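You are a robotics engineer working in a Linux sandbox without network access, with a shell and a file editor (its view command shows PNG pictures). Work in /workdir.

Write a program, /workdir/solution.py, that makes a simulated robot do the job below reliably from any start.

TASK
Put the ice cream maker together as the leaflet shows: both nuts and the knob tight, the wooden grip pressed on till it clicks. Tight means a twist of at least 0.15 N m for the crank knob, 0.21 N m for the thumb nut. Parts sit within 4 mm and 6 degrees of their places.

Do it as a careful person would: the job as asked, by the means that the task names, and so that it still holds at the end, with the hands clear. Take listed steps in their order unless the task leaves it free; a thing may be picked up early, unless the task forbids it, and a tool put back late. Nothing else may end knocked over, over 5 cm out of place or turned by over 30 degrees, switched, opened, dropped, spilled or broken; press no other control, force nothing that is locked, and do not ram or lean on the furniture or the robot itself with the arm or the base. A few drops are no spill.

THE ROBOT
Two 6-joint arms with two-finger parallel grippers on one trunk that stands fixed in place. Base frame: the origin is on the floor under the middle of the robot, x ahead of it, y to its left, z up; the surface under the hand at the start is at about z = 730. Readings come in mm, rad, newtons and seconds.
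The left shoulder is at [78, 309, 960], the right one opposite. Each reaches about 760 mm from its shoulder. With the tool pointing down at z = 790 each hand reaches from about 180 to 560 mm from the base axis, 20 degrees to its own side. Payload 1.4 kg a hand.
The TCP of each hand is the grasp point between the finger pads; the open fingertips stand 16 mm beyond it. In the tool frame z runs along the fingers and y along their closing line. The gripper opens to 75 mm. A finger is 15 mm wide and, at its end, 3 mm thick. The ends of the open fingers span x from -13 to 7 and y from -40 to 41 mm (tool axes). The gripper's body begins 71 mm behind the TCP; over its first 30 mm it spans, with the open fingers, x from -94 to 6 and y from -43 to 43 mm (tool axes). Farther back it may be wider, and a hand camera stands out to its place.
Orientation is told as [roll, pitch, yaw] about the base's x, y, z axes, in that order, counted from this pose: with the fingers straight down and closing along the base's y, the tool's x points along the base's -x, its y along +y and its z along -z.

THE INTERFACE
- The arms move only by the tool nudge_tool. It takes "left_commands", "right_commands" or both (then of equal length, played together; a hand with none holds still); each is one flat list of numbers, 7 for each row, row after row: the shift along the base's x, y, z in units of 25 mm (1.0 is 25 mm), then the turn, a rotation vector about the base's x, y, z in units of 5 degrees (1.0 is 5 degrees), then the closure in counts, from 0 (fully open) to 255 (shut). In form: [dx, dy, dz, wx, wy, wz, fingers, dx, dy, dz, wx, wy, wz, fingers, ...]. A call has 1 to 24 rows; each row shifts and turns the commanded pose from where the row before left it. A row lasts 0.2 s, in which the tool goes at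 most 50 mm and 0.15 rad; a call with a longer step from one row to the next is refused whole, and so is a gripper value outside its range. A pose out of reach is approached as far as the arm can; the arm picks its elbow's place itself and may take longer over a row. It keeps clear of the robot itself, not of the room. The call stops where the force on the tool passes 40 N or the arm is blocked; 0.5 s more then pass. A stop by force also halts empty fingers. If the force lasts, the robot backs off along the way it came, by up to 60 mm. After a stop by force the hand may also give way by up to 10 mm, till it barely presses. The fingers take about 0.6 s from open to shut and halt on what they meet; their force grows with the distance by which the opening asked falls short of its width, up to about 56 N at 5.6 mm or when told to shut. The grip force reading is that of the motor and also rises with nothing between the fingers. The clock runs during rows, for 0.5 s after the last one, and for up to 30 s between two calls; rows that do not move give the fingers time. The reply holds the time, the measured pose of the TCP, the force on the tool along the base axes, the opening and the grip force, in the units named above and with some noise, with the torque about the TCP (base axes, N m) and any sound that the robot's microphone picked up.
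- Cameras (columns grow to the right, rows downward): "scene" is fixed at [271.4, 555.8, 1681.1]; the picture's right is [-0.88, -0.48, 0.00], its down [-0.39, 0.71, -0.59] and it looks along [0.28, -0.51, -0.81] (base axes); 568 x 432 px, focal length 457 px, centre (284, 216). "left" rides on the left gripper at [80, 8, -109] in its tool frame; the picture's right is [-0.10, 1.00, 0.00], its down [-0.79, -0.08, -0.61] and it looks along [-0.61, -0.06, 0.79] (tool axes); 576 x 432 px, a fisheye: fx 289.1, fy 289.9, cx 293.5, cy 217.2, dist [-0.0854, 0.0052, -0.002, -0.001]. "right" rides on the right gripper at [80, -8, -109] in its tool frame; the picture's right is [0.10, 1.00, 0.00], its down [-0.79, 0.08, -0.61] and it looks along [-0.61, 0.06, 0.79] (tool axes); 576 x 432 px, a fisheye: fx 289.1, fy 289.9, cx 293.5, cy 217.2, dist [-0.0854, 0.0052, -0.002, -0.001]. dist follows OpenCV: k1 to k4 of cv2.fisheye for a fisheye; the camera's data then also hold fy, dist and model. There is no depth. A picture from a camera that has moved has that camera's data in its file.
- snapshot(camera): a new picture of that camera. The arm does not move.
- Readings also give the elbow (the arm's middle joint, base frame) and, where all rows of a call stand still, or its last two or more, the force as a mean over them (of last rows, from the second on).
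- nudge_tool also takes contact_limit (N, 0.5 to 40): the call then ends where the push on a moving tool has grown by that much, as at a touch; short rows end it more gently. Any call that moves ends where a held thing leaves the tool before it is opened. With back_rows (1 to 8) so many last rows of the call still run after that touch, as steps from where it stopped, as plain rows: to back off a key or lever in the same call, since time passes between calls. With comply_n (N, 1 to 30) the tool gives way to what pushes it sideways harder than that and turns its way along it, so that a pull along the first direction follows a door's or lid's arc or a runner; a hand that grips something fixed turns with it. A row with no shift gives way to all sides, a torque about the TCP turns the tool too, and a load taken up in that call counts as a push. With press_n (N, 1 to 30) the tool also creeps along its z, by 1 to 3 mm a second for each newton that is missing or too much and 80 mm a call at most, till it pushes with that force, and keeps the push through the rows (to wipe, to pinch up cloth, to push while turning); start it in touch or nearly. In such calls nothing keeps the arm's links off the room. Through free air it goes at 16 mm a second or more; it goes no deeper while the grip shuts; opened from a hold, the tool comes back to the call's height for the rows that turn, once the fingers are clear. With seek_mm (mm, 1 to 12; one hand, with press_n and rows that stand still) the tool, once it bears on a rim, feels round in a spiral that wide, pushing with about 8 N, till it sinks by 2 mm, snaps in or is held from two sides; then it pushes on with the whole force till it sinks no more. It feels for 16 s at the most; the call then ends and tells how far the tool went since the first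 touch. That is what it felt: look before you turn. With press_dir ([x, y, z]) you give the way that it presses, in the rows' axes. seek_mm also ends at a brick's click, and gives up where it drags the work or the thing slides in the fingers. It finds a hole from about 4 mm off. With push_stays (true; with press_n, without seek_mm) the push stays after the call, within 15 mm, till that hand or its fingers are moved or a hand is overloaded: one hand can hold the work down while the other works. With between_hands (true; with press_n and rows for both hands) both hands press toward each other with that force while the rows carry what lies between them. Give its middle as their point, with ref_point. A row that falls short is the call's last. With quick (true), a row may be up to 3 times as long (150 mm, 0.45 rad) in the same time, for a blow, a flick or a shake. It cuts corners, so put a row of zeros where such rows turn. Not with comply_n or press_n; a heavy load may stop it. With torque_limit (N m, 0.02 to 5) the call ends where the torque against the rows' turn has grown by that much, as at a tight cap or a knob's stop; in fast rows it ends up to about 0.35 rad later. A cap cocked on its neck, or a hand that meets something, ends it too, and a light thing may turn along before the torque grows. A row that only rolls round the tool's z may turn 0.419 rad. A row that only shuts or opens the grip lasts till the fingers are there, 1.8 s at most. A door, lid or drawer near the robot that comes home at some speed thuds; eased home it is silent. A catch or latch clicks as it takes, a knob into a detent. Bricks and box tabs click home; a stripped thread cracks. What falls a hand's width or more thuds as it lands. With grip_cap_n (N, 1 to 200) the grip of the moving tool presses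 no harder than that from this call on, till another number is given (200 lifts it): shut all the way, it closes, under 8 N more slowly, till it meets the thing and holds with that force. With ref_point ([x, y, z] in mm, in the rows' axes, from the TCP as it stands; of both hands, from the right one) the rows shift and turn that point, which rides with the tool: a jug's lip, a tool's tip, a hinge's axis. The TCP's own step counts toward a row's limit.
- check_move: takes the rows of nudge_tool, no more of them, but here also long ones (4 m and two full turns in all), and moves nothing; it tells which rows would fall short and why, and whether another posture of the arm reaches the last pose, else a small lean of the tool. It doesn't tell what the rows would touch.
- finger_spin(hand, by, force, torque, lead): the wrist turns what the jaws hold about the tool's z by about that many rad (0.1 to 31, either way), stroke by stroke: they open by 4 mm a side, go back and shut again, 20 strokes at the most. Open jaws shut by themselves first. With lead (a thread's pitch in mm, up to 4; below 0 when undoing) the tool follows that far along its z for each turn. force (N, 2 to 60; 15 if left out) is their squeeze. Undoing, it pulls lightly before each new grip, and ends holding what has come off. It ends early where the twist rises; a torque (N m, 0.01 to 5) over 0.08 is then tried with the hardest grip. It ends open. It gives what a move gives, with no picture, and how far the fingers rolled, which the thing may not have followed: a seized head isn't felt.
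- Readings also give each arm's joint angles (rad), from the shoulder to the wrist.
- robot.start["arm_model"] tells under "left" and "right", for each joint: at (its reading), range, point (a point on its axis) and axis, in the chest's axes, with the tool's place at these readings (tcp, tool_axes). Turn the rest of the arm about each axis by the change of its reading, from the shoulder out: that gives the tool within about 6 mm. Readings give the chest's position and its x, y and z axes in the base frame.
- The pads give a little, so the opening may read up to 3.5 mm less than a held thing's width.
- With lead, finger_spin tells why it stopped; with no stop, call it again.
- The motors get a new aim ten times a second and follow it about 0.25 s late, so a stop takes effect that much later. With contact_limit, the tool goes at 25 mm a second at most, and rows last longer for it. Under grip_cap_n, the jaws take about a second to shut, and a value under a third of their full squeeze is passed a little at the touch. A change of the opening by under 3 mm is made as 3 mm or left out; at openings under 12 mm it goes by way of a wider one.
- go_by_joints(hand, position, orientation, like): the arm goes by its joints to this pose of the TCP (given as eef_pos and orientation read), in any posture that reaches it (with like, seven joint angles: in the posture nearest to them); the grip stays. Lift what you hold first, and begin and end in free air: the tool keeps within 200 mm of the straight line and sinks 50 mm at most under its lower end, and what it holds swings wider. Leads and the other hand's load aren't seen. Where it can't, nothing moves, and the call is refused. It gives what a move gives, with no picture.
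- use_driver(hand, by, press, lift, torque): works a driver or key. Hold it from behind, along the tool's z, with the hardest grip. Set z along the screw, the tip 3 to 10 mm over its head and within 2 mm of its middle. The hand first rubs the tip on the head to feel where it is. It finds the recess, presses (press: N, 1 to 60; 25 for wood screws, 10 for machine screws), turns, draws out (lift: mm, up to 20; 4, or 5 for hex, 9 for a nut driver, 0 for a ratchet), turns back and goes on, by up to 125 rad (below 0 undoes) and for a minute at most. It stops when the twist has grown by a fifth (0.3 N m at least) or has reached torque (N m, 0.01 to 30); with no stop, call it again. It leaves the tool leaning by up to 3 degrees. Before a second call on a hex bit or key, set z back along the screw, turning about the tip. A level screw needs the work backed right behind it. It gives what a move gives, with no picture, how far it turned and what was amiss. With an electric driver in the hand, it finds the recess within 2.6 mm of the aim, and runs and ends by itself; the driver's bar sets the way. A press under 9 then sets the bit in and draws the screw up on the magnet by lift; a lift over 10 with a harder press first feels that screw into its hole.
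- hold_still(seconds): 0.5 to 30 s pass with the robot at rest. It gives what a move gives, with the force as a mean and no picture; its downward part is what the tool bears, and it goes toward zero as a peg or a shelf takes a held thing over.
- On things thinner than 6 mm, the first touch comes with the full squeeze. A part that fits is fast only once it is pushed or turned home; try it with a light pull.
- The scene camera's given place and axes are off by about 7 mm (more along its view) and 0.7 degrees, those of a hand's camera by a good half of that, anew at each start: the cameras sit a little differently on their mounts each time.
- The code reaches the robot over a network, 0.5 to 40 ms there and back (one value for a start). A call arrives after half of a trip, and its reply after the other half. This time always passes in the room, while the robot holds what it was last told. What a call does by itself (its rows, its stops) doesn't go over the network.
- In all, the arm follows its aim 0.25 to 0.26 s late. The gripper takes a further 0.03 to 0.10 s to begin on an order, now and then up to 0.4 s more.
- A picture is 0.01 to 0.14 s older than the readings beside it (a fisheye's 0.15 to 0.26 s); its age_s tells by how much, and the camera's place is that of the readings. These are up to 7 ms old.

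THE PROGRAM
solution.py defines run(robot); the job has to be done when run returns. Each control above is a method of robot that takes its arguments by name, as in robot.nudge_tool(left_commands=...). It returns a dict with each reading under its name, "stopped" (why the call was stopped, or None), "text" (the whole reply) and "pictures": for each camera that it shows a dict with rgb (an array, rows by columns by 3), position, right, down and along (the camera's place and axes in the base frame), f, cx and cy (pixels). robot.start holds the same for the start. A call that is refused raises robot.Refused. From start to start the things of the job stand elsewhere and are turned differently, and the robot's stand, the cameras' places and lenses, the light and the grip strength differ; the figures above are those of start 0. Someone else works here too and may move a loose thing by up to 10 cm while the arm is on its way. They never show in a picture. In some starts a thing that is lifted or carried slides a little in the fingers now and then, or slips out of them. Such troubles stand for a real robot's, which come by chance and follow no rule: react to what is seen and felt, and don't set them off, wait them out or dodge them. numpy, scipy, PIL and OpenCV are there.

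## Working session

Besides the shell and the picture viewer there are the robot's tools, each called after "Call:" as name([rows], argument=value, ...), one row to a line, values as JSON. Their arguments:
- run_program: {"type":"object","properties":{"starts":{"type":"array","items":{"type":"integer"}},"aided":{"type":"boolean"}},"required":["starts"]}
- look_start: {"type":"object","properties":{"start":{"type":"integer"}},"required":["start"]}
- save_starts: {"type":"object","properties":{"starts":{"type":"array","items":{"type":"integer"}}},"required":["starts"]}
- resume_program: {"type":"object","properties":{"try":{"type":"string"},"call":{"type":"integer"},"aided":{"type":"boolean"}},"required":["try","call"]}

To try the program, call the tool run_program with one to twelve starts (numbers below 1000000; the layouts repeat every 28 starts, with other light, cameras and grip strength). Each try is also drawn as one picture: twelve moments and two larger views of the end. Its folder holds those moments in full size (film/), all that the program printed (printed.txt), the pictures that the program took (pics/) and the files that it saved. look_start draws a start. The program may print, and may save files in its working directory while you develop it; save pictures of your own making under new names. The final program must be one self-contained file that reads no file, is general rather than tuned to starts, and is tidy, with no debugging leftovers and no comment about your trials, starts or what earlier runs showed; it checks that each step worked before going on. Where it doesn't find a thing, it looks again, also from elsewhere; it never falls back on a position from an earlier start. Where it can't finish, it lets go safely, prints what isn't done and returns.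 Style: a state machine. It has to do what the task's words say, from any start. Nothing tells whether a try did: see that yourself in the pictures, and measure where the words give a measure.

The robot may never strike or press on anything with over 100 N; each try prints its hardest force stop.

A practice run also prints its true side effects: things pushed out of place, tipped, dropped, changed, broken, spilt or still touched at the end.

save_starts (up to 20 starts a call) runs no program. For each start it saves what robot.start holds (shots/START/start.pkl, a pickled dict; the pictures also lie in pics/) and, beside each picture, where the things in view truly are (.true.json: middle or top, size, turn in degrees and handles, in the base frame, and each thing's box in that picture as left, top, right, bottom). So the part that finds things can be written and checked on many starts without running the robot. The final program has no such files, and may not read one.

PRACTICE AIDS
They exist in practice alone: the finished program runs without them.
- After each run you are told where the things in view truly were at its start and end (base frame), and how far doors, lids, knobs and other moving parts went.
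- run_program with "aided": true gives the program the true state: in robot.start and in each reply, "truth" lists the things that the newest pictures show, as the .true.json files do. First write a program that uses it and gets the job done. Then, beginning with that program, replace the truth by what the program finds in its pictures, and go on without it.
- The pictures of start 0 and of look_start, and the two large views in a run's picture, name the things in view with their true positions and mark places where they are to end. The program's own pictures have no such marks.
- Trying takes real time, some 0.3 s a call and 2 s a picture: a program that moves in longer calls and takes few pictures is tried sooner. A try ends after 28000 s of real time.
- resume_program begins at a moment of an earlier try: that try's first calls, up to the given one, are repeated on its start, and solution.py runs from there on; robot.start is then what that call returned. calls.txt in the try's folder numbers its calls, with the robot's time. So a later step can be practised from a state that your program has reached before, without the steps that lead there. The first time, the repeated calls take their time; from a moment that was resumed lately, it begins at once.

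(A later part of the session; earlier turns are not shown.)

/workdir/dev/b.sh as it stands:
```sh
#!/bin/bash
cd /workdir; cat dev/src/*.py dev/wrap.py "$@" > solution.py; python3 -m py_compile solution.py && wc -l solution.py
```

```bash
cd /workdir && cat dev/wrap.py && cat dev/src/80_skills.py
```

```text
# ======== dev wrapper ========
import pickle as _pickle, time as _time, traceback as _tb, os as _os, builtins as _bi
np.set_printoptions(precision=2, suppress=True, linewidth=200)
class Recorder:
    def __init__(s, robot):
        s._r = robot; s.start = robot.start; s.Refused = robot.Refused; s.n = 0; s.log = []; s.truth = None; s.pics = 0; s.wall = 0; s.t = 0
    def __getattr__(s, name):
        def call(**kw):
            s.n += 1; t0 = _time.time()
            r = getattr(s._r, name)(**kw); s.wall += _time.time() - t0
            e = {k: v for k, v in r.items() if k != 'pictures'}; s.t = r.get('time', s.t)
            if name == 'snapshot':
                s.pics += 1; s.truth = r.get('truth')
                e['shot'] = {k: v for k, v in r['pictures'][kw['camera']].items() if k != 'rgb'}
            else:
                e.pop('truth', None)
                odd = [l for l in r['text'].split('\n') if (l.split(':')[0] not in r or 'reach' in l or 'heard' in l) and 'joints allow' not in l and l.strip()]
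                if odd: note('  TEXT', *odd)
            s.log.append((s.n, name, kw, e))
            return r
        return call
PICS = []; DEV = {}
def note(*a):
    R = DEV['R']; open('notes.txt', 'a').write(' '.join([f'[{R.n} {R.t:.0f}s]', *[f'{x:.2f}' if isinstance(x, (float, np.floating)) else str(x) for x in a]]) + '\n')
def print(*a): note('PRINT', *a)
_look = Arm.look
def _parts(w):
    ix = lambda c: None if c is None else c.name if isinstance(c, Arm) else w.parts.index(c)
    return [(p.shape.name, p.local, ix(p.carrier), p.pose) for p in w.parts]
def _logged_look(self, *a, **k):
    p = _look(self, *a, **k); R = self.rig.robot
    p.n = R.n; p.truth = R.truth
    PICS.append(dict(n=R.n, k=R.pics, side=p.side, joints=p.joints, opening=p.opening, tool=p.tool, camera=p.camera, truth=R.truth, shot=R.log[-1][3]['shot'], parts=_parts(DEV['job'].world), fits=[]))
    return p
Arm.look = _logged_look
_fit = fit
def _name(mesh): return ([s.name for s in globals().values() if isinstance(s, Shape) and s.mesh is mesh] + ['tub'])[0]
def fit(mesh, prior, doubt, pictures, scenery=()):
    r = _fit(mesh, prior, doubt, pictures, scenery)
    if len(PICS) > DEV['survey'] and len(pictures) < 4: PICS[-1]['fits'].append((_name(mesh), prior, r.pose, r.support, r.count))
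    return r
_sighting = sighting
def sighting(mesh, prior, doubt, picture, scenery, *a, **k):
    n = len(PICS[-1]['fits']); T = _sighting(mesh, prior, doubt, picture, scenery, *a, **k); F = PICS[-1]['fits'][n:]
    F = F[:1] + sorted(F[1:], key=lambda f: f[3])[-1:]
    if T is not None: PICS[-1]['fits'].append((_name(mesh), prior, T, 0, 0))
    s, t = difference(F[-1][2] if T is None else T, prior)
    note('  see', _name(mesh), *['%.2f/%d' % f[3:] for f in F], s.round(1), (t / DEG).round(1), 'NONE' if T is None else ''); return T
_lower = lower
def lower(arm, way, height, push=4.0):
    n = DEV['R'].n; h0 = arm.pose[2, 3] - way(0)[2, 3]; left = _lower(arm, way, height, push); s, t = difference(arm.pose, way(left))
    note(' lower from %.1f to %.1f (%.1f) in' % (h0, left, height), DEV['R'].n - n, s[:2].round(1), (t / DEG).round(1)); return left
_roll = Screwing.roll
def _logged_roll(self, end, way=None, push=0.0, speed=1.0, **o):
    r = _roll(self, end, way, push, speed, **o); s, t = difference(self.arm.pose, (way or self.at)(self.angle))
    note('  roll %.0f at %.0f h %.1f Tz %.2f' % (end / DEG, self.angle / DEG, self.height, self.arm.torque[2]), s.round(1), 'w', self.arm.opening, 'STOP' if r else ''); return r
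Screwing.roll = _logged_roll
def checkpoint(job, state):
    world, rig = job.world, job.rig; R = rig.robot
    if not R.log or R.log[-1][1] == 'snapshot': rig.call('hold_still', seconds=0.5)
    t = job.transfer; own = {k: v for k, v in job.__dict__.items() if k not in ('rig', 'world', 'site', 'transfer', 'part')}
    S = dict(n=R.n, stand=rig.stand, table=world.table, clutter=world.clutter, parts=_parts(world), flags=[(p.fitted, p.lost, p.unsure) for p in world.parts], state=state, own=_pickle.dumps(own) if _plain(own) else None,
             site=job.site and (job.site.arm.name, job.site.pose, job.site.reached), transfer=t and (world.parts.index(t.part), t.arm.name, (t.grasp.tool, t.grasp.width, t.grasp.cost), t.pick, t.drop, t.seats), ends=t and (None, t.end), part=job.part and world.parts.index(job.part),
             arms=[{k: v for k, v in a.__dict__.items() if k != 'rig'} for a in rig.arms])
    _pickle.dump(S, open(f'state_{R.n}.pkl', 'wb')); _pickle.dump(dict(log=R.log, pics=PICS), open('rec.pkl', 'wb'))
def _plain(x):
    try: _pickle.dumps(x); return True
    except Exception: return False
def restore(world, path, job=None):
    S = _pickle.load(open(path, 'rb')); rig = world.rig; rig.robot.n = S['n']; rig.stand = S['stand']; world.table = S['table']; world.clutter = S['clutter']
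    for a, d in zip(rig.arms, S['arms']): a.__dict__.update(d); a.take_readings(); a.held_width = d.get('held_width', a.opening)
    shapes = {s.name: s for s in globals().values() if isinstance(s, Shape)}
    world.parts = [Part(shapes[n], L) for n, L, c, _ in S['parts']]
    for p, (_, _, c, _) in zip(world.parts, S['parts']): p.carrier = None if c is None else world.parts[c] if isinstance(c, int) else rig.arms[c == 'right']
    for p, f in zip(world.parts, S.get('flags', [])): p.fitted, p.lost, p.unsure = (*f, False)[:3]
    if job and S.get('site'): job.site = Site(rig.arms[S['site'][0] == 'right'], *S['site'][1:])
    if job and S.get('transfer'): t = S['transfer']; job.transfer = Transfer(world.parts[t[0]], rig.arms[t[1] == 'right'], Grasp(*t[2]), *t[3:]); job.transfer.end = S['ends'][1]; job.part = world.parts[S.get('part') or t[0]]
    if job and S.get('own'): job.__dict__.update(_pickle.loads(S['own']))
    return S.get('state', 'PLAN')
def _wrap_state(name):
    method = getattr(Job, name.lower())
    def wrapped(self):
        t = self.transfer
        if name != 'SURVEY' and (DEV['R'].log or name != DEV.get('first')): checkpoint(self, name)
        note(name, *(['%s %s lean %.0f' % (t.part.shape.name, t.arm.name, 180 - tilt_of(t.pick) / DEG), t.pick[:2, 3].round(), '->', t.drop[:2, 3].round()] if t and name in ('FETCH', 'DRAG') else []))
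        if name == 'PLAN' and self.part and self.part.fitted: truth_rel(self.world, self.part)
        if DEV.get('until') and DEV['until'](self, name): return State.END
        lost = [p for p in self.world.parts if p.lost]
        try:
            try: return method(self)
            finally:
                if name == 'SEARCH': truth_lost(lost)
                if name == 'INSPECT': truth_lost([self.part], 4)
        except Setback: note('  at', *[f'{f.name}:{f.lineno}' for f in _tb.extract_tb(_sys.exc_info()[2])[1:]]); raise
    setattr(Job, name.lower(), wrapped)
import sys as _sys
for _s in State:
    if _s is not State.END: _wrap_state(_s.name)
def run(robot):
    R = DEV['R'] = Recorder(robot); t0 = _time.time(); c0 = _time.process_time(); job = DEV['job'] = Job(R); DEV['survey'] = 20
    try:
        state = 'SURVEY'
        if robot.start['time'] > 1:
            state = DEV['first'] = restore(job.world, RESUME(robot.start), job); DEV['survey'] = 0
        job.run(State[DEV.get('force', state)])
    except Exception: _bi.print(_tb.format_exc()[-700:]); note(_tb.format_exc())
    _pickle.dump(dict(log=R.log, pics=PICS), open('rec.pkl', 'wb'))
    _bi.print('calls', R.n, 'wall %.0f cpu %.0f' % (_time.time() - t0, _time.process_time() - c0), 'fitted', sum(p.fitted for p in job.world.parts), *[l.split('PRINT')[1].strip()[:110] for l in open('notes.txt') if 'PRINT' in l][-5:])
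def RESUME(start):
    """the saved state whose joints are those of this moment"""
    import glob
    q = np.r_[np.delete(start['left_joint angles'], 2), np.delete(start['right_joint angles'], 2)]; best = (9, None)
    for f in sorted(glob.glob(f'/workdir/runs/{DEV.get("from", "")}*/state_*.pkl')):
        S = _pickle.load(open(f, 'rb')); d = abs(np.r_[S['arms'][0]['motors'], S['arms'][1]['motors']] - q).max()
        if d < best[0] + 1e-9: best = (d, f)
    note('RESUME', *best); return best[1]
TRUE = {'wooden tub': 100.5, 'cream can': 72.5, 'dasher': 112, 'can lid': 14, 'top frame': 14, 'thumb nut': 7, 'white bushing': 4.5, 'crank': 18, 'crank knob': 9.5, 'wooden grip': 26}
def truth_rel(world, part):
    tr = DEV['R'].truth or []; tub = [t for t in tr if t['name'] == 'wooden tub']
    if not tub: return
    T = upright((*tub[0]['centre'][:2], 730), tub[0]['yaw'] * DEG)
    for t in tr:
        c = apply(inverse(T), t['centre'])
        if t['name'] in TRUE and part.shape.name in t['name'] and length(c[:2]) < 130:
            note('   truth', t['name'], (c - (0, 0, TRUE[t['name']])).round(1), 'yaw', round(t['yaw'] - tub[0]['yaw'], 1), 'tilt', t.get('tilt'))

def truth_lost(lost, n=20):
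    for p in lost:
        T = {(t['name'], tuple(t['centre'])): t for e in PICS[-n:] for t in e['truth'] or [] if p.shape.name in t['name'] and t['name'] in TRUE}
        print('lost', p.shape.name, 'no' if p.lost else (p.middle.round(), round(tilt_of(p.pose) / DEG)), 'true', *[(t['centre'], t.get('tilt')) for t in T.values()])


# ------------------------------------------------------------------ skills

BACK = pose((0, 0, -45))
PARK = DEG * vec(-40, -20, 106, 69, 90, 0)
SURVEY = DEG * np.array([
    (-30, 12, 75, 78, 74, 28), (-38, 15, 77, 74, 60, 50), (-43, -40, 111, 74, 68, 56), (16, -11, 99, 81, 78, 29),
    (20, 7, 82, 80, 93, 23), (29, 28, 43, 81, 100, -11), (49, -33, 102, 79, 115, -38), (49, -12, 113, 49, 136, -41),
    (4, 8, 89, 69, 126, -61), (-24, 22, 55, 77, 99, -75)])


def room_for(world, arm, opening, but=()):
    other = world.rig.other(arm)
    return world.space(arm, opening, but, more=[arm_skin(other, other.joints)])


def travel(world, arm, goal):
    """Takes the arm to a pose of the tool or to joint angles, clear of everything."""
    q = goal if goal.ndim == 1 else arm.angles_for(arm.within_reach(goal))
    if q is None:
        raise Setback(f"a pose is out of the {arm.name} arm's reach")
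    if world.load_of(arm):
        arm.swing(*room_for(world, arm, arm.opening).path(q, world.peril), speed=0.5)
    else:
        arm.swing(*room_for(world, arm, 75).path(q, lambda points: 1), speed=0.9)


def park(world, arm):
    if abs(arm.joints - PARK).max() > 5 * DEG:
        travel(world, arm, PARK)


def sweep(world, repeat):
    """Pictures of the whole table, from both hands. Each repeat takes them from other places."""
    pictures = []
    for arm in world.rig.arms:
        park(world, world.rig.other(arm))
        for q in SURVEY + np.sin(2.4 * repeat) * DEG * vec(12, 0, 0, 0, -8, 25):
            if arm.leeway(q) > 0 and room_for(world, arm, 75).clearance(q) > 10:
                with suppress(Setback):
                    travel(world, arm, q)
                    pictures.append(arm.look())
    return pictures


def views(world, point):
    """Pictures of this point: first from where the nearer hand is, then from other sides."""
    near, far = sorted(world.rig.arms, key=lambda arm: length(arm.pose[:3, 3] - point))
    tools, pictures = [pinch(point, -70, yaw, lean) for yaw in range(0, 360, 20) for lean in (10, 40)], [near.look()]
    yield pictures[0]
    for arm in (near, far, near):
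        tools = [tool for tool in tools if length((tool @ arm.mount)[:3, 3] - pictures[-1].eye) > 110]
        index = world.space(arm, 75).station([[tool] for tool in tools])[1]
        if index is not None:
            park(world, world.rig.other(arm))
            travel(world, arm, tools[index])
            pictures.append(arm.look())
            yield pictures[-1]


def rise(arm, height, way=raised):
    arm.glide(arm.within_reach(way(arm.pose, height)), speed=0.35)


def close_on(arm, tool, width, force, what):
    """Brings the open fingers to the tool pose and shuts them on a thing of this width."""
    arm.settle(tool, 1.5)
    arm.grip(0, force)
    if arm.is_empty or abs(arm.opening - width) > 5:
        raise Setback(f"the fingers have not closed on the {what}")
    arm.held_width = arm.opening


def check_hold(world, part, picture, size):
    arm = part.carrier
    if not see_in_hand(world, part, picture, size) or arm.is_empty or arm.opening < arm.held_width - 3:
        raise Setback(f"the {part.shape.name} has slid in the fingers")


def let_go(arm, height, way=raised):
    arm.relax()
    arm.grip(arm.opening + 18)
    rise(arm, height, way)
    arm.grip(75)


def back_off(arm):
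    """Lets go and draws the level fingers back."""
    arm.relax()
    arm.grip(arm.opening + 28)
    arm.glide(arm.pose @ BACK)
    arm.grip(75)


def comes_loose(arm, tug):
    """Tugs upward by this much. Returns whether the held part comes along."""
    before = arm.pose
    arm.glide(raised(before, tug))
    return arm.pose[2, 3] - before[2, 3] > 3.5


def lift_of(world, part):
    """How far the part has to rise to be free of the table, or of the assembly."""
    handling, foot = HANDLING[part.shape], part.skin[:, 2].min()
    if apart(part.pose, world.part(TUB).pose) > 125 or foot < TABLE + 8:
        return TABLE + handling.lift - foot
    return apply(world.part(handling.host).pose, handling.seat)[2] + handling.travel + 20 - part.pose[2, 3]


def is_threaded(world, part):
    """Whether a held part is no higher than the tip of its thread, and withstands a tug."""
    is_low = part.pose[2, 3] > TABLE + 180 and lift_of(world, part) > 19
    return HANDLING[part.shape].twist and is_low and not comes_loose(part.carrier, 9)


def withdraw(world, arm):
    """Gets a hand clear after a setback. It keeps a part only if that is loose."""
    arm.relax(0 if arm.is_empty else arm.weight)
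    part = world.load_of(arm)
    if part and arm.is_empty:
        part.put(settled(part.shape, part.pose), None)
        part.lost = True
    elif part and is_threaded(world, part):
        part.put(part.pose, world.part(TUB))
    elif part:
        rise(arm, max(lift_of(world, part), 0))
        return
    if arm.closure > 0 and tilt_of(arm.pose) < 105 * DEG:
        back_off(arm)
    elif arm.closure > 0:
        let_go(arm, 45)


def take(world, transfer):
    """Takes a part up, and sees how it sits in the fingers."""
    part, arm, grasp = transfer.part, transfer.arm, transfer.grasp
    handling, hold = HANDLING[part.shape], inverse(part.pose) @ transfer.pick
    arm.ask_width(75)
    travel(world, arm, above(transfer.pick, handling.lift))
    see_loose(world, part, arm.look())
    arm.ask_width(grasp.opening)
    arm.settle(above(part.pose @ hold, handling.lift - 15), 2.5, 3)
    close_on(arm, part.pose @ hold, grasp.width, handling.force, part.shape.name)
    slid = (inverse(arm.pose) @ part.pose @ hold)[:3, 3] * (1, 0, 1)
    part.put(arm.pose @ pose(slid) @ inverse(hold), arm)
    arm.weight = handling.weight
    if is_threaded(world, part):
        raise Setback(f"the {part.shape.name} is on its thread")
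    for _ in range(3):
        rise(arm, lift_of(world, part), raised if part.pose[2, 3] > TABLE + 150 else above)
< truncated lines 284-292 >
...Returns the height at which it rests under a light push.
    """
    foot = way(0)[2, 3]
    left = arm.pose[2, 3] - foot
    while left > height + 1:
        step = min(left - height, 8)
        arm.glide(way(left - step), speed=0.2)
        before, left = left, arm.pose[2, 3] - foot
        if before - left < step / 2:
            break
    arm.push(-push * UP)
    return arm.pose[2, 3] - foot


def put_down(world, part, spot):
    """Sets the held part on the table. If its hold is not seen, it is let down by touch alone."""
    arm, lift = part.carrier, HANDLING[part.shape].lift
    travel(world, arm, above(spot @ inverse(part.local), lift))
    seen = see_in_hand(world, part, arm.look(), 0.7)
    tool = arm.within_reach(spot @ inverse(part.local))
    if seen:
        arm.settle(above(tool, 7), 2)
    if lower(arm, lambda height: above(tool, height), -2, push=1.5) > (12 if seen else lift):
        raise Setback(f"the {part.shape.name} does not come down on the table")
    part.put(settled(part.shape, part.pose), None)
    part.unsure = abs(tilt_of(spot) - tilt_of(part.shape.rest)) > 5 * DEG
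    let_go(arm, lift, above)
    if not part.unsure:
        see_loose(world, part, arm.look())


def way_to_seat(world, site, part, like):
    """For each height over its seat, the held part's pose. It is turned as nearly like this as it fits.

    The lid and the frame first go over the dasher's shaft, which may stand aside.
    """
    handling = HANDLING[part.shape]
    seat = min(seats_of(world, part, site), key=lambda seat: apart(seat, like))
    turn = yaw_of(like) - yaw_of(seat)
    seat = seat @ upright((0, 0, 0), turn - (wrap(turn, handling.seat_period) if handling.seat_period else 0))
    aside = np.zeros(3)
    if part.shape in (LID, FRAME):
        shaft = apply(world.part(DASHER).pose, 208 * UP) if part.shape is LID else world.part(LID).pose[:3, 3]
        aside = (shaft - seat[:3, 3]) * (1, 1, 0)
    return lambda height: moved(seat, height * UP + aside * np.interp(height, (22, handling.travel - 28), (0, 1)))


def next_try(misses, line):
    """The likeliest place of a seat after misses at these places, all in units of its catch.

    It is most in doubt along the level line of sight.
    """
    grid = np.mgrid[-5:5.1:0.2, -5:5.1:0.2, 0:1].T[0]
    squares = (grid @ line / 1.4) ** 2 + (grid @ np.cross(UP, line) / 0.9) ** 2
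    chances = np.exp(-squares / 2) + 0.03 * np.exp(-squares / 12)
    for miss in misses:
        chances *= 1 - 0.7 * np.exp(-length(grid - miss) ** 4)
    return grid.reshape(-1, 3)[ndimage.gaussian_filter(chances, 2.5).argmax()]


def insert(world, site, part, like, takes=None):
    """Sets the held part on its seat, or on the tip of its thread, and tries anew till it takes."""
    arm, handling = part.carrier, HANDLING[part.shape]
    height, error, misses = handling.travel + 4, 0.0, []
    line = (part.pose - arm.pose @ arm.mount)[:3, 3]

    def sight(size, shift=np.zeros(3), spin=0):
        picture = arm.look()
        check_hold(world, part, picture, 0.5)
        see_seat(world, part, picture, size)
        way, shift = way_to_seat(world, site, part, like), shift + line / line[2] * np.clip(error, -4, 4)
        turn, hold = handling.spin * spin * UP, inverse(part.local)
        return lambda height: arm.within_reach(moved(way(height), shift, turn) @ hold, 0.3 * DEG)

    arm.settle(sight(1.0)(height + 2), 1.5)
    if handling.twist:
        # A touch on the stud, off its middle, tells the error along the line of sight.
        way = sight(0.4, 4.5 * arm.pose[:3, 1])
        arm.settle(way(height), 0.7)
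        error = lower(arm, way, handling.travel - 2) - handling.travel
        arm.glide(raised(arm.pose, 5))
    for spin in (0,) * 6 + (1, -1, 0, 2, -2, 0) * 3:
        aim = next_try(misses, unit(line * (1, 1, 0)))
        way = sight(0.4, handling.catch * aim, spin)
        arm.settle(way(height), 0.7)
        left = lower(arm, way, handling.stop + handling.drop, push=0 if handling.drop else 4)
        misses += [aim, *[aim + (arm.pose - way(left))[:3, 3] / handling.catch] * 2]
        if left < handling.stop + handling.slack and (takes is None or takes()):
            return
        if handling.twist:
            error += max(left - handling.travel, 0) / 2
        height = min(left + 5, handling.travel + 4)
        arm.glide(way(height))
    raise Setback(f"the {part.shape.name} does not go home")


def is_in_place(world, site, part, eye):
    """Whether the part is on its seat. A picture from this eye tells little along the line of sight."""
    shift, turn = difference(part.pose, way_to_seat(world, site, part, part.pose)(0))
    line = unit(part.pose[:3, 3] - eye)
    leeway = 2.4 if part.shape is CRANK and not world.part(KNOB).fitted else 1
    return length(shift - 0.6 * (shift @ line) * line) < 3 * leeway and length(turn[:2]) < 6 * DEG * leeway


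def align_assembly(world, site):
    """Once the frame holds the parts together, their seats tell their places better than a picture."""
    tub, *parts = world.assembly()
    tub.put(standing(tub), None)
    for part in parts:
        if part.fitted and part.shape is not CRANK:
            part.put(way_to_seat(world, site, part, part.pose)(0), tub)


def drag(world, transfer):
    """Pulls the tub over the table by its wall, and watches how it follows."""
    tub, arm, grasp, end = transfer.part, transfer.arm, transfer.grasp, levelled(transfer.end)
    arm.ask_width(75)
    travel(world, arm, raised(transfer.pick, 50))
    see_assembly(world, arm.look(), spin=1.5)
    arm.ask_width(grasp.opening)
    arm.settle(raised(tub.pose @ grasp.tool, 35), 2.5, 3)
    close_on(arm, tub.pose @ grasp.tool, grasp.width, 200, "tub")
    held, pull = arm.pose, 4.0
    for _ in range(int(apart(tub.pose, end) / 20) + 12):
        start, before = levelled(tub.pose), arm.pose
        shift, turn = difference(end, start)
        stride = np.r_[shift[:2], 0, 100 * turn[2]]
        if length(stride) < 10:
            break
        share = min(1, 35 / length(stride))
        tool = moved(spun(held, start[:3, 3], share * turn[2]), share * shift * (1, 1, 0))
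        if arm.angles_for(tool, 2 * DEG) is None:
            break
        drift = unit(stride * (1, 1, 1, 0.6))
        lead = arm.give(pull * drift[:3] + 3 * UP, 60 * pull * drift[3] * UP, at=apply(start, 130 * UP))
        arm.glide(tool, lead=lead)
        shift, turn = difference(arm.pose, before)
        tub.put(moved(spun(tub.pose, before[:3, 3], turn[2]), shift * (1, 1, 0)), None)
        see_assembly(world, arm.look(), 1.5, spin=3)
        gone = np.r_[(tub.pose - start)[:2, 3], 0, 100 * wrap(yaw_of(tub.pose) - yaw_of(start))] @ unit(stride)
        pull = np.clip(pull + 2.5 * (1 - gone / length(share * stride)), 3, 12)
        held = moved(held, (arm.pose - held)[:3, 3] * (1, 1, 0), difference(arm.pose, held)[1] * UP)
    let_go(arm, 50)
    see_assembly(world, arm.look(), 1.5, spin=3)


def level_crank(world):
    """The crank's pose when it does not droop."""
    return upright(apply(world.part(DASHER).pose, HANDLING[CRANK].seat), yaw_of(world.part(CRANK).pose))


def pin_of(crank):
    """An upright frame at the middle of the pin of a crank in this pose."""
    return levelled(crank @ pose((CRANK_PIN_X, 0, 22)))


def pin_grasp(world, arm):
    """The tool's pose in the pin's frame for holding the crank."""
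    crank = world.part(CRANK)
    pin, level = pin_of(crank.pose), pin_of(level_crank(world))
    choices = [[pin @ grasp @ BACK, pin @ grasp, level @ grasp] for grasp in PIN_GRASPS]
    index = world.space(arm, 36, but=[crank, world.part(KNOB)]).station(choices)[1]
    if index is None:
        raise Setback("the crank's pin is out of reach")
    return PIN_GRASPS[index]


def steady_crank(world, arm):
    """Takes the crank by its pin and holds it level, so that it cannot turn along with the knob."""
    crank, grasp = world.part(CRANK), pin_grasp(world, arm)
    travel(world, arm, pin_of(crank.pose) @ grasp @ BACK)
    picture = arm.look()
    see_assembly(world, picture)
    see_on_tub(world, crank, picture)
    arm.ask_width(36)
    close_on(arm, pin_of(crank.pose) @ grasp, 7.8, 40, "crank's pin")
    crank.put(level_crank(world), crank.carrier)
    arm.settle(pin_of(crank.pose) @ grasp, 3, tries=2)


def free_crank(world, arm):
    crank = world.part(CRANK)
    pin = apply(arm.pose, (0, 0, FINGERTIP - PIN_DEPTH))
    crank.put(upright(crank.pose[:3, 3], bearing(pin - crank.pose[:3, 3])), crank.carrier)
    back_off(arm)


class Screwing:
    """An upright hand that turns a part on its thread, stroke by stroke.

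    Angles are the hand's yaw, counted from the direction away from the arm's base.
    A stroke runs from the angle first to the angle last. The other hand holds the crank for the knob.
    """

    def __init__(self, world, site, part, like):
        self.world, self.part, self.handling = world, part, HANDLING[part.shape]
        self.arm, self.other = site.arm, world.rig.other(site.arm)
        self.seat = lambda: way_to_seat(world, site, part, like)(0)[:3, 3]
        self.outward, self.height = bearing(self.seat() - arm_base(self.arm.side)), self.handling.stop
        self.width = self.handling.grasps[0].width
        beside = self.other.joints
        if part.shape is KNOB and not self.other.closure:
            beside = self.other.angles_for(pin_of(level_crank(world)) @ pin_grasp(world, self.other))
        space = world.space(self.arm, self.width + 16, [*world.assembly(), part], [arm_skin(self.other, beside)])
        angles = np.arange(-140, 141, 4) * DEG
        joints = [self.arm.angles_for(self.at(angle), 3 * DEG) for angle in angles]
        arcs = ndimage.label([q is not None and space.clearance(q) > 6 for q in joints])[0]
        arc = angles[arcs == np.bincount(arcs, arcs > 0).argmax()]
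        if not arcs.any() or arc[-1] - arc[0] < 50 * DEG:
            raise Setback(f"there is no room to turn the {part.shape.name}")
        self.first, self.last = arc[-1], arc[0]

    def at(self, angle):
        return pose(self.seat() + (self.height + 6.5 + FINGERTIP) * UP, tool_axes(self.outward + angle))

    @property
    def angle(self):
        return wrap(yaw_of(self.arm.pose) + np.pi - self.outward)

    def roll(self, end, way=None, push=0.0, speed=1.0, **options):
        """Turns the hand to this angle. Returns whether a torque limit stopped it."""
        arm, angles = self.arm, np.linspace(self.angle, end, int(abs(end - self.angle) / 0.1) + 2)
        aims = arm.lifting(arm.aims_along(*map(way or self.at, angles[1:])), -push)
        return arm.send(arm.paced(aims, speed), **options)

    def steady(self):
        if self.part.shape is KNOB and not self.other.closure:
            steady_crank(self.world, self.other)

    def start(self):
        """Turns the held part onto its thread. Returns whether a light tug leaves it there."""
        self.steady()
        tool, centre, angle = self.arm.pose, self.part.pose[:3, 3], self.angle
        self.roll(max(self.last, angle - np.pi), lambda now: spun(tool, centre, now - angle), push=3, speed=0.6)
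        if not comes_loose(self.arm, 6):
            return True
        self.roll(angle, lambda now: spun(raised(tool, 6), centre, now - angle))
        return False

    def regrip(self, angle, force):
        self.arm.glide(self.arm.pose)
        self.arm.grip(self.width + 16)
        self.roll(angle)
        see_assembly(self.world, self.arm.look(), 0.5)
        close_on(self.arm, self.at(angle), self.width, force, self.part.shape.name)

    def approach(self):
        """Brings the open hand down around the part, which is on its thread."""
        self.steady()
        travel(self.world, self.arm, raised(self.at(self.first), 40))
        picture = self.arm.look()
        see_assembly(self.world, picture)
        if not see_on_tub(self.world, self.part, picture, 1.5):
            self.part.lost = True
            raise Setback(f"the {self.part.shape.name} is not seen on its thread")
        if apart(self.part.pose, pose(self.seat())) > 4.5:
            self.part.put(self.part.pose, None)
            raise Setback(f"the {self.part.shape.name} lies beside its thread")
        self.height = np.clip(self.part.pose[2, 3] - self.seat()[2], 0, self.handling.stop)
        self.arm.ask_width(self.width + 16)
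        self.arm.settle(raised(self.at(self.first), 20), 2)
        self.arm.settle(self.at(self.first), 2)

    def run_down(self):
        """Turns the part with a light grip till it takes some twist, and then tight."""
        margins = itertools.chain((0.12, 0.10, 0.08, 0.06), itertools.repeat(0.04))
        for _ in range(int(10 * 2 * np.pi / (self.first - self.last))):
            self.regrip(self.first, self.handling.force)
            resisted = self.roll(self.last, torque_limit=0.13)
            self.height = max(self.height - PITCH * (self.first - self.angle) / (2 * np.pi), 0)
            if resisted and self.tighten(self.handling.twist + next(margins)):
                return
        raise Setback(f"the {self.part.shape.name} does not get tight")

    def tighten(self, wanted):
        """Turns on in small steps with the hardest grip. Returns whether this twist was reached."""
        self.regrip(np.clip(self.angle, self.last + 50 * DEG, self.first), 200)
        twist = 0
        for _ in range(14):
            self.roll(self.angle - twist * 1000 / STIFFNESS[5] - 3 * DEG)
            twist = max(self.arm.torque[2] - WRIST_DRAG, 0)
            if twist > wanted:
                return True
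        return False


def press_grip(world, grip):
    """Presses on the wooden grip's head with shut fingers, harder and harder till it clicks."""
    head = levelled(grip.pose)
    for pushes, arm in itertools.product(HEAD_PUSHES, world.rig.arms):
        tools = [head @ push for push in pushes]
        cost, index = world.space(arm, 0, but=[grip]).station([[raised(tool, 25), raised(tool, -5)] for tool in tools])
        if cost < 2:
            break
    else:
        raise Setback("the wooden grip's head is out of reach")
    park(world, world.rig.other(arm))
    travel(world, arm, raised(tools[index], 25))
    picture = arm.look()
    see_seat(world, grip, picture, 1.0)
    if not see(world, grip, picture, spread(2, 2, 1, 0)):
        raise Setback("the wooden grip is not seen on its pin")
    top = apply(grip.pose, 52 * UP)
    tool = moved(tools[index], top - apply(head, 52 * UP))
    arm.grip(0, 30)
    arm.settle(raised(tool, 4), 1)
    lower(arm, lambda height: raised(tool, height), -1)
    for _ in range(8):
        if world.rig.has_heard_click() or arm.force[2] > 30:
            break
        arm.push(-4 * UP)
    arm.relax()
    rise(arm, 25)
    arm.grip(75)
    if not world.rig.has_heard_click():
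        raise Setback("the wooden grip has not clicked")
    grip.put(levelled(world.part(CRANK).pose @ pose(HANDLING[GRIP].seat)), grip.carrier)
```

```bash
cd /workdir && bash dev/b.sh
```

```text
2675 solution.py
```

Call:
run_program(starts=[26,22,25,8,10,6], aided=true)

```text
start 26: the program ran to its end; ended at 1786 s after 1101 calls; force stops 0; side effects: none; picture: runs/053_start26/film.png
truly, at the start (base frame, mm): wooden tub middle [619.0, 130.0, 830.0], turned 107.0 degrees; cream can middle [384.0, 226.0, 802.0], turned -23.0 degrees; dasher middle [588.0, 416.0, 842.0], turned 7.0 degrees; can lid middle [380.0, 456.0, 744.0], turned 57.0 degrees; top frame middle [534.0, -295.0, 744.0], turned -98.0 degrees; white bushing middle [433.0, -190.0, 734.0], turned -13.0 degrees; crank middle [352.0, -326.0, 748.0], turned -108.0 degrees; thumb nut middle [588.0, -132.0, 737.0], turned 161.0 degrees; thumb nut middle [424.0, -64.0, 737.0], turned -130.0 degrees; crank knob middle [475.0, -455.0, 739.0], turned -162.0 degrees; wooden grip middle [358.0, -112.0, 742.0], turned 107.0 degrees
truly, at the end (base frame, mm): wooden tub middle [366.0, 141.0, 830.0], turned 61.0 degrees; cream can middle [366.0, 140.0, 814.0], turned -32.0 degrees; can lid middle [367.0, 141.0, 893.0], turned 59.0 degrees; top frame middle [366.0, 141.0, 925.0], turned -119.0 degrees; white bushing middle [366.0, 141.0, 943.0], turned 34.0 degrees; crank middle [345.0, 113.0, 966.0], turned -128.0 degrees; thumb nut middle [418.0, 235.0, 928.0], turned 26.0 degrees; thumb nut middle [314.0, 46.0, 928.0], turned -111.0 degrees; crank knob middle [366.0, 140.0, 970.0], turned -87.0 degrees; wooden grip middle [322.0, 83.0, 985.0], turned -150.0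 degrees
calls 1101 wall 3103 cpu 90 fitted 10

start 22: the program ran to its end; ended at 1894 s after 1148 calls; force stops 0; side effects: none; picture: runs/053_start22/film.png
truly, at the start (base frame, mm): wooden tub middle [622.0, 118.0, 830.0], turned -5.0 degrees; cream can middle [591.0, 317.0, 802.0], turned 11.0 degrees; dasher middle [363.0, 148.0, 842.0], turned 100.0 degrees; can lid middle [466.0, 471.0, 744.0], turned 161.0 degrees; top frame middle [490.0, -326.0, 744.0], turned 81.0 degrees; white bushing middle [328.0, -226.0, 734.0], turned 138.0 degrees; crank middle [333.0, -6.0, 748.0], turned 165.0 degrees; thumb nut middle [405.0, -189.0, 737.0], turned -94.0 degrees; thumb nut middle [478.0, -150.0, 737.0], turned -126.0 degrees; crank knob middle [421.0, 21.0, 739.0], turned 85.0 degrees; wooden grip middle [502.0, -30.0, 742.0], turned 23.0 degrees
truly, at the end (base frame, mm): wooden tub middle [383.0, 204.0, 830.0], turned 73.0 degrees; cream can middle [383.0, 203.0, 814.0], turned 8.0 degrees; can lid middle [382.0, 203.0, 893.0], turned 128.0 degrees; top frame middle [383.0, 204.0, 925.0], turned -106.0 degrees; white bushing middle [382.0, 203.0, 943.0], turned 178.0 degrees; crank middle [348.0, 196.0, 966.0], turned -167.0 degrees; thumb nut middle [414.0, 307.0, 928.0], turned 166.0 degrees; thumb nut middle [352.0, 100.0, 928.0], turned 51.0 degrees; crank knob middle [382.0, 203.0, 970.0], turned 121.0 degrees; wooden grip middle [312.0, 187.0, 985.0], turned 101.0 degrees
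calls 1148 wall 3067 cpu 115 fitted 10 Setback: the right arm did not get through (stopped in row 6 (right hand): the held thing left the tool; the c lost thumb nut (array([312., -80., 737.]), 180) true ([316.0, -84.0, 737.0], 180) ([352.0, 100.0, 928.0], 0) lost thumb nut (array([311., -79., 736.]), 180) true ([316.0, -84.0, 737.0], 180) ([352.0, 100.0, 928.0], 0) lost thumb nut (array([323., -75., 739.]), 0) true ([328.0, -76.0, 737.0], 0) ([352.0, 100.0, 928.0], 0)

start 25: the program ran to its end; ended at 1676 s after 1005 calls; force stops 0; side effects: none; picture: runs/053_start25/film.png
truly, at the start (base frame, mm): wooden tub middle [539.0, 132.0, 830.0], turned -172.0 degrees; cream can middle [310.0, 383.0, 802.0], turned -51.0 degrees; dasher middle [487.0, 441.0, 842.0], turned -174.0 degrees; can lid middle [327.0, 81.0, 744.0], turned 178.0 degrees; top frame middle [514.0, -291.0, 744.0], turned -11.0 degrees; white bushing middle [519.0, -171.0, 734.0], turned -89.0 degrees; crank middle [432.0, -190.0, 748.0], turned 153.0 degrees; thumb nut middle [275.0, -42.0, 737.0], turned -43.0 degrees; thumb nut middle [387.0, -82.0, 737.0], turned -145.0 degrees; crank knob middle [333.0, -95.0, 739.0], turned 36.0 degrees; wooden grip middle [307.0, -239.0, 742.0], turned -64.0 degrees
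truly, at the end (base frame, mm): wooden tub middle [330.0, 187.0, 830.0], turned -110.0 degrees; cream can middle [330.0, 187.0, 814.0], turned -88.0 degrees; can lid middle [330.0, 188.0, 893.0], turned -120.0 degrees; top frame middle [330.0, 188.0, 925.0], turned 70.0 degrees; white bushing middle [330.0, 187.0, 943.0], turned -67.0 degrees; crank middle [309.0, 160.0, 966.0], turned -128.0 degrees; thumb nut middle [292.0, 86.0, 928.0], turned 68.0 degrees; thumb nut middle [367.0, 288.0, 928.0], turned -101.0 degrees; crank knob middle [330.0, 188.0, 970.0], turned 111.0 degrees; wooden grip middle [286.0, 131.0, 985.0], turned -99.0 degrees
calls 1005 wall 2991 cpu 93 fitted 10

start 8: the program ran to its end; ended at 2162 s after 1412 calls; force stops 0; side effects: none; picture: runs/053_start8/film.png
truly, at the start (base frame, mm): wooden tub middle [566.0, 175.0, 830.0], turned 120.0 degrees; cream can middle [332.0, 144.0, 802.0], turned 136.0 degrees; dasher middle [558.0, 486.0, 842.0], turned -38.0 degrees; can lid middle [308.0, 324.0, 744.0], turned 113.0 degrees; top frame middle [414.0, -377.0, 744.0], turned -180.0 degrees; white bushing middle [299.0, -120.0, 734.0], turned -14.0 degrees; crank middle [527.0, -141.0, 748.0], turned 86.0 degrees; thumb nut middle [273.0, -247.0, 737.0], turned -151.0 degrees; thumb nut middle [475.0, -61.0, 737.0], turned 85.0 degrees; crank knob middle [266.0, -68.0, 739.0], turned 66.0 degrees; wooden grip middle [360.0, -316.0, 742.0], turned -2.0 degrees
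truly, at the end (base frame, mm): wooden tub middle [355.0, 143.0, 830.0], turned 61.0 degrees; cream can middle [355.0, 143.0, 814.0], turned 142.0 degrees; dasher middle [355.0, 143.0, 858.0], turned -87.0 degrees; can lid middle [355.0, 143.0, 893.0], turned 39.0 degrees; top frame middle [355.0, 143.0, 925.0], turned -119.0 degrees; white bushing middle [355.0, 143.0, 943.0], turned 18.0 degrees; crank middle [530.0, -192.0, 748.0], turned 171.0 degrees; thumb nut middle [303.0, 49.0, 928.0], turned -111.0 degrees; thumb nut middle [408.0, 238.0, 928.0], turned -27.0 degrees; crank knob middle [355.0, 143.0, 976.0], turned -146.0 degrees; wooden grip middle [360.0, -316.0, 742.0], turned -2.0 degrees
calls 1412 wall 3080 cpu 138 fitted 8 Setback: the fingers have not closed on the crank's pin. Setback: the fingers have not closed on the crank's pin. Setback: the fingers have not closed on the crank's pin. Setback: the fingers have not closed on the crank's pin. Not done: knob, wooden grip

start 10: the program ran to its end; ended at 1714 s after 1052 calls; force stops 0; side effects: none; picture: runs/053_start10/film.png
truly, at the start (base frame, mm): wooden tub middle [547.0, 207.0, 830.0], turned -83.0 degrees; cream can middle [353.0, 247.0, 802.0], turned -122.0 degrees; dasher middle [494.0, 451.0, 842.0], turned -103.0 degrees; can lid middle [300.0, 462.0, 744.0], turned -176.0 degrees; top frame middle [417.0, -206.0, 744.0], turned -79.0 degrees; white bushing middle [281.0, 10.0, 734.0], turned -147.0 degrees; crank middle [359.0, 11.0, 748.0], turned -62.0 degrees; thumb nut middle [560.0, -7.0, 737.0], turned 140.0 degrees; thumb nut middle [505.0, -180.0, 737.0], turned 24.0 degrees; crank knob middle [275.0, -307.0, 739.0], turned 31.0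 degrees; wooden grip middle [288.0, -119.0, 742.0], turned -24.0 degrees
truly, at the end (base frame, mm): wooden tub middle [387.0, 242.0, 830.0], turned -100.0 degrees; cream can middle [386.0, 243.0, 814.0], turned -151.0 degrees; can lid middle [387.0, 242.0, 893.0], turned -159.0 degrees; top frame middle [387.0, 243.0, 925.0], turned -100.0 degrees; white bushing middle [387.0, 242.0, 943.0], turned -99.0 degrees; crank middle [386.0, 207.0, 966.0], turned -91.0 degrees; thumb nut middle [368.0, 136.0, 928.0], turned -102.0 degrees; thumb nut middle [406.0, 349.0, 928.0], turned 165.0 degrees; crank knob middle [387.0, 242.0, 970.0], turned -44.0 degrees; wooden grip middle [386.0, 171.0, 986.0], turned -25.0 degrees
calls 1052 wall 2807 cpu 103 fitted 9 Setback: the wooden grip is not seen on its pin. Setback: the wooden grip is not seen on its pin. Setback: the wooden grip is not seen on its pin. Setback: the wooden grip is not seen on its pin. Not done: wooden grip

start 6: the program ran to its end; ended at 1837 s after 1122 calls; force stops 0; side effects: none; picture: runs/053_start6/film.png
truly, at the start (base frame, mm): wooden tub middle [531.0, 171.0, 830.0], turned 89.0 degrees; cream can middle [347.0, 187.0, 802.0], turned -61.0 degrees; dasher middle [419.0, 382.0, 842.0], turned 6.0 degrees; can lid middle [349.0, 594.0, 744.0], turned 87.0 degrees; top frame middle [465.0, -81.0, 744.0], turned 163.0 degrees; white bushing middle [422.0, -246.0, 734.0], turned -169.0 degrees; crank middle [318.0, -209.0, 748.0], turned -85.0 degrees; thumb nut middle [433.0, -338.0, 737.0], turned 165.0 degrees; thumb nut middle [264.0, -28.0, 737.0], turned 123.0 degrees; crank knob middle [323.0, 78.0, 739.0], turned -39.0 degrees; wooden grip middle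 [491.0, -250.0, 742.0], turned 45.0 degrees
truly, at the end (base frame, mm): wooden tub middle [349.0, 145.0, 830.0], turned 63.0 degrees; cream can middle [348.0, 145.0, 814.0], turned -70.0 degrees; can lid middle [349.0, 145.0, 893.0], turned 60.0 degrees; top frame middle [350.0, 146.0, 925.0], turned -117.0 degrees; white bushing middle [349.0, 145.0, 943.0], turned -110.0 degrees; crank middle [329.0, 116.0, 966.0], turned -124.0 degrees; thumb nut middle [398.0, 241.0, 928.0], turned -47.0 degrees; thumb nut middle [299.0, 50.0, 928.0], turned -118.0 degrees; crank knob middle [349.0, 145.0, 970.0], turned 128.0 degrees; wooden grip middle [309.0, 86.0, 985.0], turned -77.0 degrees
calls 1122 wall 3047 cpu 120 fitted 10 Setback: the knob is not where it was. lost knob (array([393.,  44., 742.]), 0) true ([397.0, 41.0, 739.0], 0) lost knob (array([393.,  42., 740.]), 0) true ([397.0, 41.0, 739.0], 0)
```

```bash
cd /workdir && grep -n -E "^\[[0-9]+ [0-9]+s\] (FETCH|DRAG|INSERT|SCREW|PRESS|CHECK|RECOVER|SEARCH|INSPECT|PUT_DOWN|PRINT|FINISH)|truth|TEXT" runs/053_start8/notes.txt | cut -c1-200 | sed -n '1,200p' | tail -90
```

```text
44:[199 279s] FETCH dasher left lean 30 [556. 481.] -> [351. 145.]
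47:[210 294s] INSERT
53:[247 347s] CHECK
57:[250 351s]    truth dasher [ 0.9  0.5 16. ] yaw -149.00 tilt 0
58:[250 351s] FETCH lid left lean 40 [475. 380.] -> [346. 146.]
61:[263 369s] INSERT
69:[287 401s] CHECK
73:[290 404s]    truth can lid [  0.9   0.5 149. ] yaw -21.00 tilt 0
74:[291 407s] FETCH top frame right lean 30 [ 402. -380.] -> [350. 139.]
77:[294 411s] PRINT Setback: the top frame is not where it was.
78:[295 413s] RECOVER
80:[297 415s] SEARCH
81:[359 492s] PRINT lost top frame (array([ 342., -427.,  743.]), 0) true ([348.0, -425.0, 744.0], 0)
83:[360 498s] FETCH top frame right lean 30 [ 337. -427.] -> [350. 139.]
86:[371 512s] INSERT
98:[406 562s] CHECK
102:[409 564s]    truth top frame [  1.4  -0.4 181. ] yaw -179.00 tilt 0
103:[410 571s] FETCH thumb nut left lean 0 [470. -64.] -> [403. 237.]
106:[421 590s] PRINT Setback: a pose is out of the left arm's reach.
107:[421 590s] RECOVER
109:[424 594s] PUT_DOWN
114:[439 619s] FETCH thumb nut left lean 0 [378. -39.] -> [403. 237.]
117:[450 633s] INSERT
130:[489 692s] SCREW
168:[605 927s] CHECK
172:[608 929s]    truth thumb nut [108.2   0.9 191. ] yaw -88.00 tilt 0
173:[609 932s] FETCH thumb nut right lean 0 [ 267. -249.] -> [360. -40.]
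176:[620 948s] PUT_DOWN
181:[635 971s] FETCH thumb nut left lean 0 [357. -42.] -> [302.  47.]
184:[645 988s] INSERT
194:[676 1036s] SCREW
231:[794 1282s] CHECK
235:[797 1284s]    truth thumb nut [-107.4   -0.5  191. ] yaw -172.00 tilt 0
236:[797 1284s]    truth thumb nut [108.7   0.  191. ] yaw -88.00 tilt 0
237:[797 1284s] FETCH bushing left lean 10 [ 293. -120.] -> [349. 142.]
240:[807 1299s] INSERT
248:[830 1330s] CHECK
252:[833 1332s]    truth white bushing [  0.9   0.5 208.5] yaw -43.00 tilt 0
253:[834 1337s] FETCH crank right lean 10 [ 519. -182.] -> [ 439. -178.]
256:[847 1356s] PUT_DOWN
261:[866 1387s] FETCH crank left lean 40 [ 437. -173.] -> [351. 151.]
265:[882 1410s] INSERT
313:[993 1555s]   TEXT heard: thud
314:[995 1558s] CHECK
318:[998 1561s] FETCH knob left lean 0 [262. -70.] -> [352. 134.]
321:[1010 1579s] INSERT
333:[1042 1627s] PRINT Setback: the fingers have not closed on the crank's pin.
334:[1042 1627s] RECOVER
336:[1051 1642s] PUT_DOWN
341:[1067 1667s] FETCH knob left lean 0 [342. 321.] -> [350. 136.]
344:[1079 1681s] INSERT
356:[1108 1725s] PRINT Setback: the fingers have not closed on the crank's pin.
357:[1108 1725s] RECOVER
359:[1117 1741s] PUT_DOWN
364:[1134 1767s] FETCH knob left lean 0 [342. 321.] -> [351. 138.]
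367:[1147 1782s] INSERT
379:[1178 1828s] PRINT Setback: the fingers have not closed on the crank's pin.
380:[1178 1828s] RECOVER
382:[1187 1844s] PUT_DOWN
387:[1204 1870s] FETCH knob left lean 0 [339. 321.] -> [352. 138.]
390:[1217 1885s] INSERT
402:[1245 1927s] PRINT Setback: the fingers have not closed on the crank's pin.
403:[1245 1927s] RECOVER
405:[1254 1943s] PUT_DOWN
410:[1270 1967s] FETCH knob left lean 0 [341. 321.] -> [351. 139.]
413:[1282 1982s] INSERT
425:[1312 2025s] PRINT Setback: the fingers have not closed on the crank's pin.
426:[1312 2025s] RECOVER
428:[1323 2039s] SCREW
432:[1329 2047s] PRINT Setback: the fingers have not closed on the crank's pin.
433:[1329 2047s] RECOVER
435:[1335 2055s] SCREW
439:[1342 2064s] PRINT Setback: the fingers have not closed on the crank's pin.
440:[1342 2064s] RECOVER
442:[1348 2072s] SCREW
446:[1354 2080s] PRINT Setback: the fingers have not closed on the crank's pin.
447:[1354 2080s] RECOVER
449:[1360 2088s] SCREW
453:[1366 2095s] PRINT Setback: the fingers have not closed on the crank's pin.
454:[1366 2095s] RECOVER
456:[1372 2103s] SCREW
460:[1378 2111s] PRINT Setback: the fingers have not closed on the crank's pin.
461:[1378 2111s] RECOVER
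463:[1384 2119s] SCREW
467:[1390 2127s] PRINT Setback: the fingers have not closed on the crank's pin.
468:[1390 2127s] RECOVER
470:[1396 2135s] SCREW
474:[1404 2146s] PRINT Setback: the fingers have not closed on the crank's pin.
475:[1404 2146s] FINISH
476:[1412 2162s] PRINT Not done: knob, wooden grip
```

```bash
cd /workdir && tail -60 runs/053_start10/notes.txt | cut -c1-200
```

```text
[999 1653s]   at press:2500 press_grip:2330
[999 1653s] PRINT Setback: the wooden grip is not seen on its pin.
[1000 1654s] RECOVER
[1002 1657s] PLAN
[1002 1657s] PRESS
[1006 1660s]   see tub 0.59/235 [-0.3 -0.4 -0. ] [ 0.   0.1 -0. ] 
[1006 1660s]   see crank 0.09/175 0.16/206 [0.7 1.6 0.5] [ -0.3   4.7 -33.3] NONE
[1006 1660s]   see wooden grip 0.14/103 0.21/100 [-21.8   1.2 -10.4] [-1.7 -3.1 -0. ] NONE
[1006 1660s]   at press:2500 press_grip:2330
[1006 1660s] PRINT Setback: the wooden grip is not seen on its pin.
[1007 1662s] RECOVER
[1009 1664s] PLAN
[1009 1664s] PRESS
[1013 1668s]   see tub 0.60/234 [-0.4 -0.1  0.1] [ 0.   0.1 -0. ] 
[1013 1668s]   see crank 0.09/178 0.15/178 [-2.4  0.9 -4.8] [ -0.1   2.2 -36.7] NONE
[1013 1668s]   see wooden grip 0.16/102 0.18/101 [-21.6   1.2 -11.3] [ 0.5 -6.   0. ] NONE
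[1013 1668s]   at press:2500 press_grip:2330
[1013 1668s] PRINT Setback: the wooden grip is not seen on its pin.
[1014 1669s] RECOVER
[1016 1672s] PLAN
[1016 1672s] PRESS
[1020 1676s]   see tub 0.59/232 [-0.4 -0.1  0. ] [ 0.   0.1 -0. ] 
[1020 1676s]   see crank 0.09/189 0.11/222 [-2.3  1.5 -2.2] [  0.4  -3.4 -24.5] NONE
[1020 1676s]   see wooden grip 0.15/102 0.21/107 [-24.1   2.1  -1.3] [-1.9 -1.5 -0. ] NONE
[1020 1676s]   at press:2500 press_grip:2330
[1020 1676s] PRINT Setback: the wooden grip is not seen on its pin.
[1021 1677s] RECOVER
[1023 1680s] PLAN
[1023 1680s] PRESS
[1026 1682s]   see tub 0.58/230 [-0.1  1.  -0.2] [-0.1  0.1  0.2] 
[1026 1682s]   see crank 0.08/156 0.12/217 [-1.8  1.3 -3.2] [ -1.   -1.6 -28.4] NONE
[1026 1682s]   see wooden grip 0.15/102 0.25/103 [-21.8   0.8 -11.8] [-5.1 -4.3  0. ] NONE
[1026 1682s]   at press:2500 press_grip:2330
[1026 1682s] PRINT Setback: the wooden grip is not seen on its pin.
[1027 1683s] RECOVER
[1029 1686s] PLAN
[1029 1686s] PRESS
[1033 1690s]   see tub 0.60/232 [-0.6 -0.6  0. ] [-0.1  0.1  0. ] 
[1033 1690s]   see crank 0.08/167 0.19/162 [1.1 1.  0.9] [ -3.    2.6 -33.3] NONE
[1033 1690s]   see wooden grip 0.17/103 0.21/99 [-21.8   0.9  -9.4] [-1.9 -3.7  0. ] NONE
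[1033 1690s]   at press:2500 press_grip:2330
[1033 1690s] PRINT Setback: the wooden grip is not seen on its pin.
[1034 1691s] RECOVER
[1036 1694s] PLAN
[1036 1694s] PRESS
[1040 1697s]   see tub 0.59/230 [-0.4 -1.3  0.1] [-0.1  0.1 -0.1] 
[1040 1697s]   see crank 0.08/186 0.13/214 [-2.4  1.  -2.8] [  1.2  -3.7 -32.8] NONE
[1040 1697s]   see wooden grip 0.16/102 0.20/103 [-21.    0.9 -14.2] [ 1.6 -4.8 -0. ] NONE
[1040 1697s]   at press:2500 press_grip:2330
[1040 1697s] PRINT Setback: the wooden grip is not seen on its pin.
[1041 1699s] RECOVER
[1043 1701s] PLAN
[1043 1701s] PRESS
[1047 1705s]   see tub 0.59/231 [-0.1  0.1  0. ] [-0.1  0.1 -0. ] 
[1047 1705s]   see crank 0.07/158 0.13/214 [-2.2  1.2 -3. ] [  2.8  -3.4 -35.1] NONE
[1047 1705s]   see wooden grip 0.17/104 0.21/103 [-22.6   1.3  -7.3] [-1.4 -4.  -0. ] NONE
[1047 1705s]   at press:2500 press_grip:2330
[1047 1705s] PRINT Setback: the wooden grip is not seen on its pin.
[1048 1706s] FINISH
[1052 1714s] PRINT Not done: wooden grip
```

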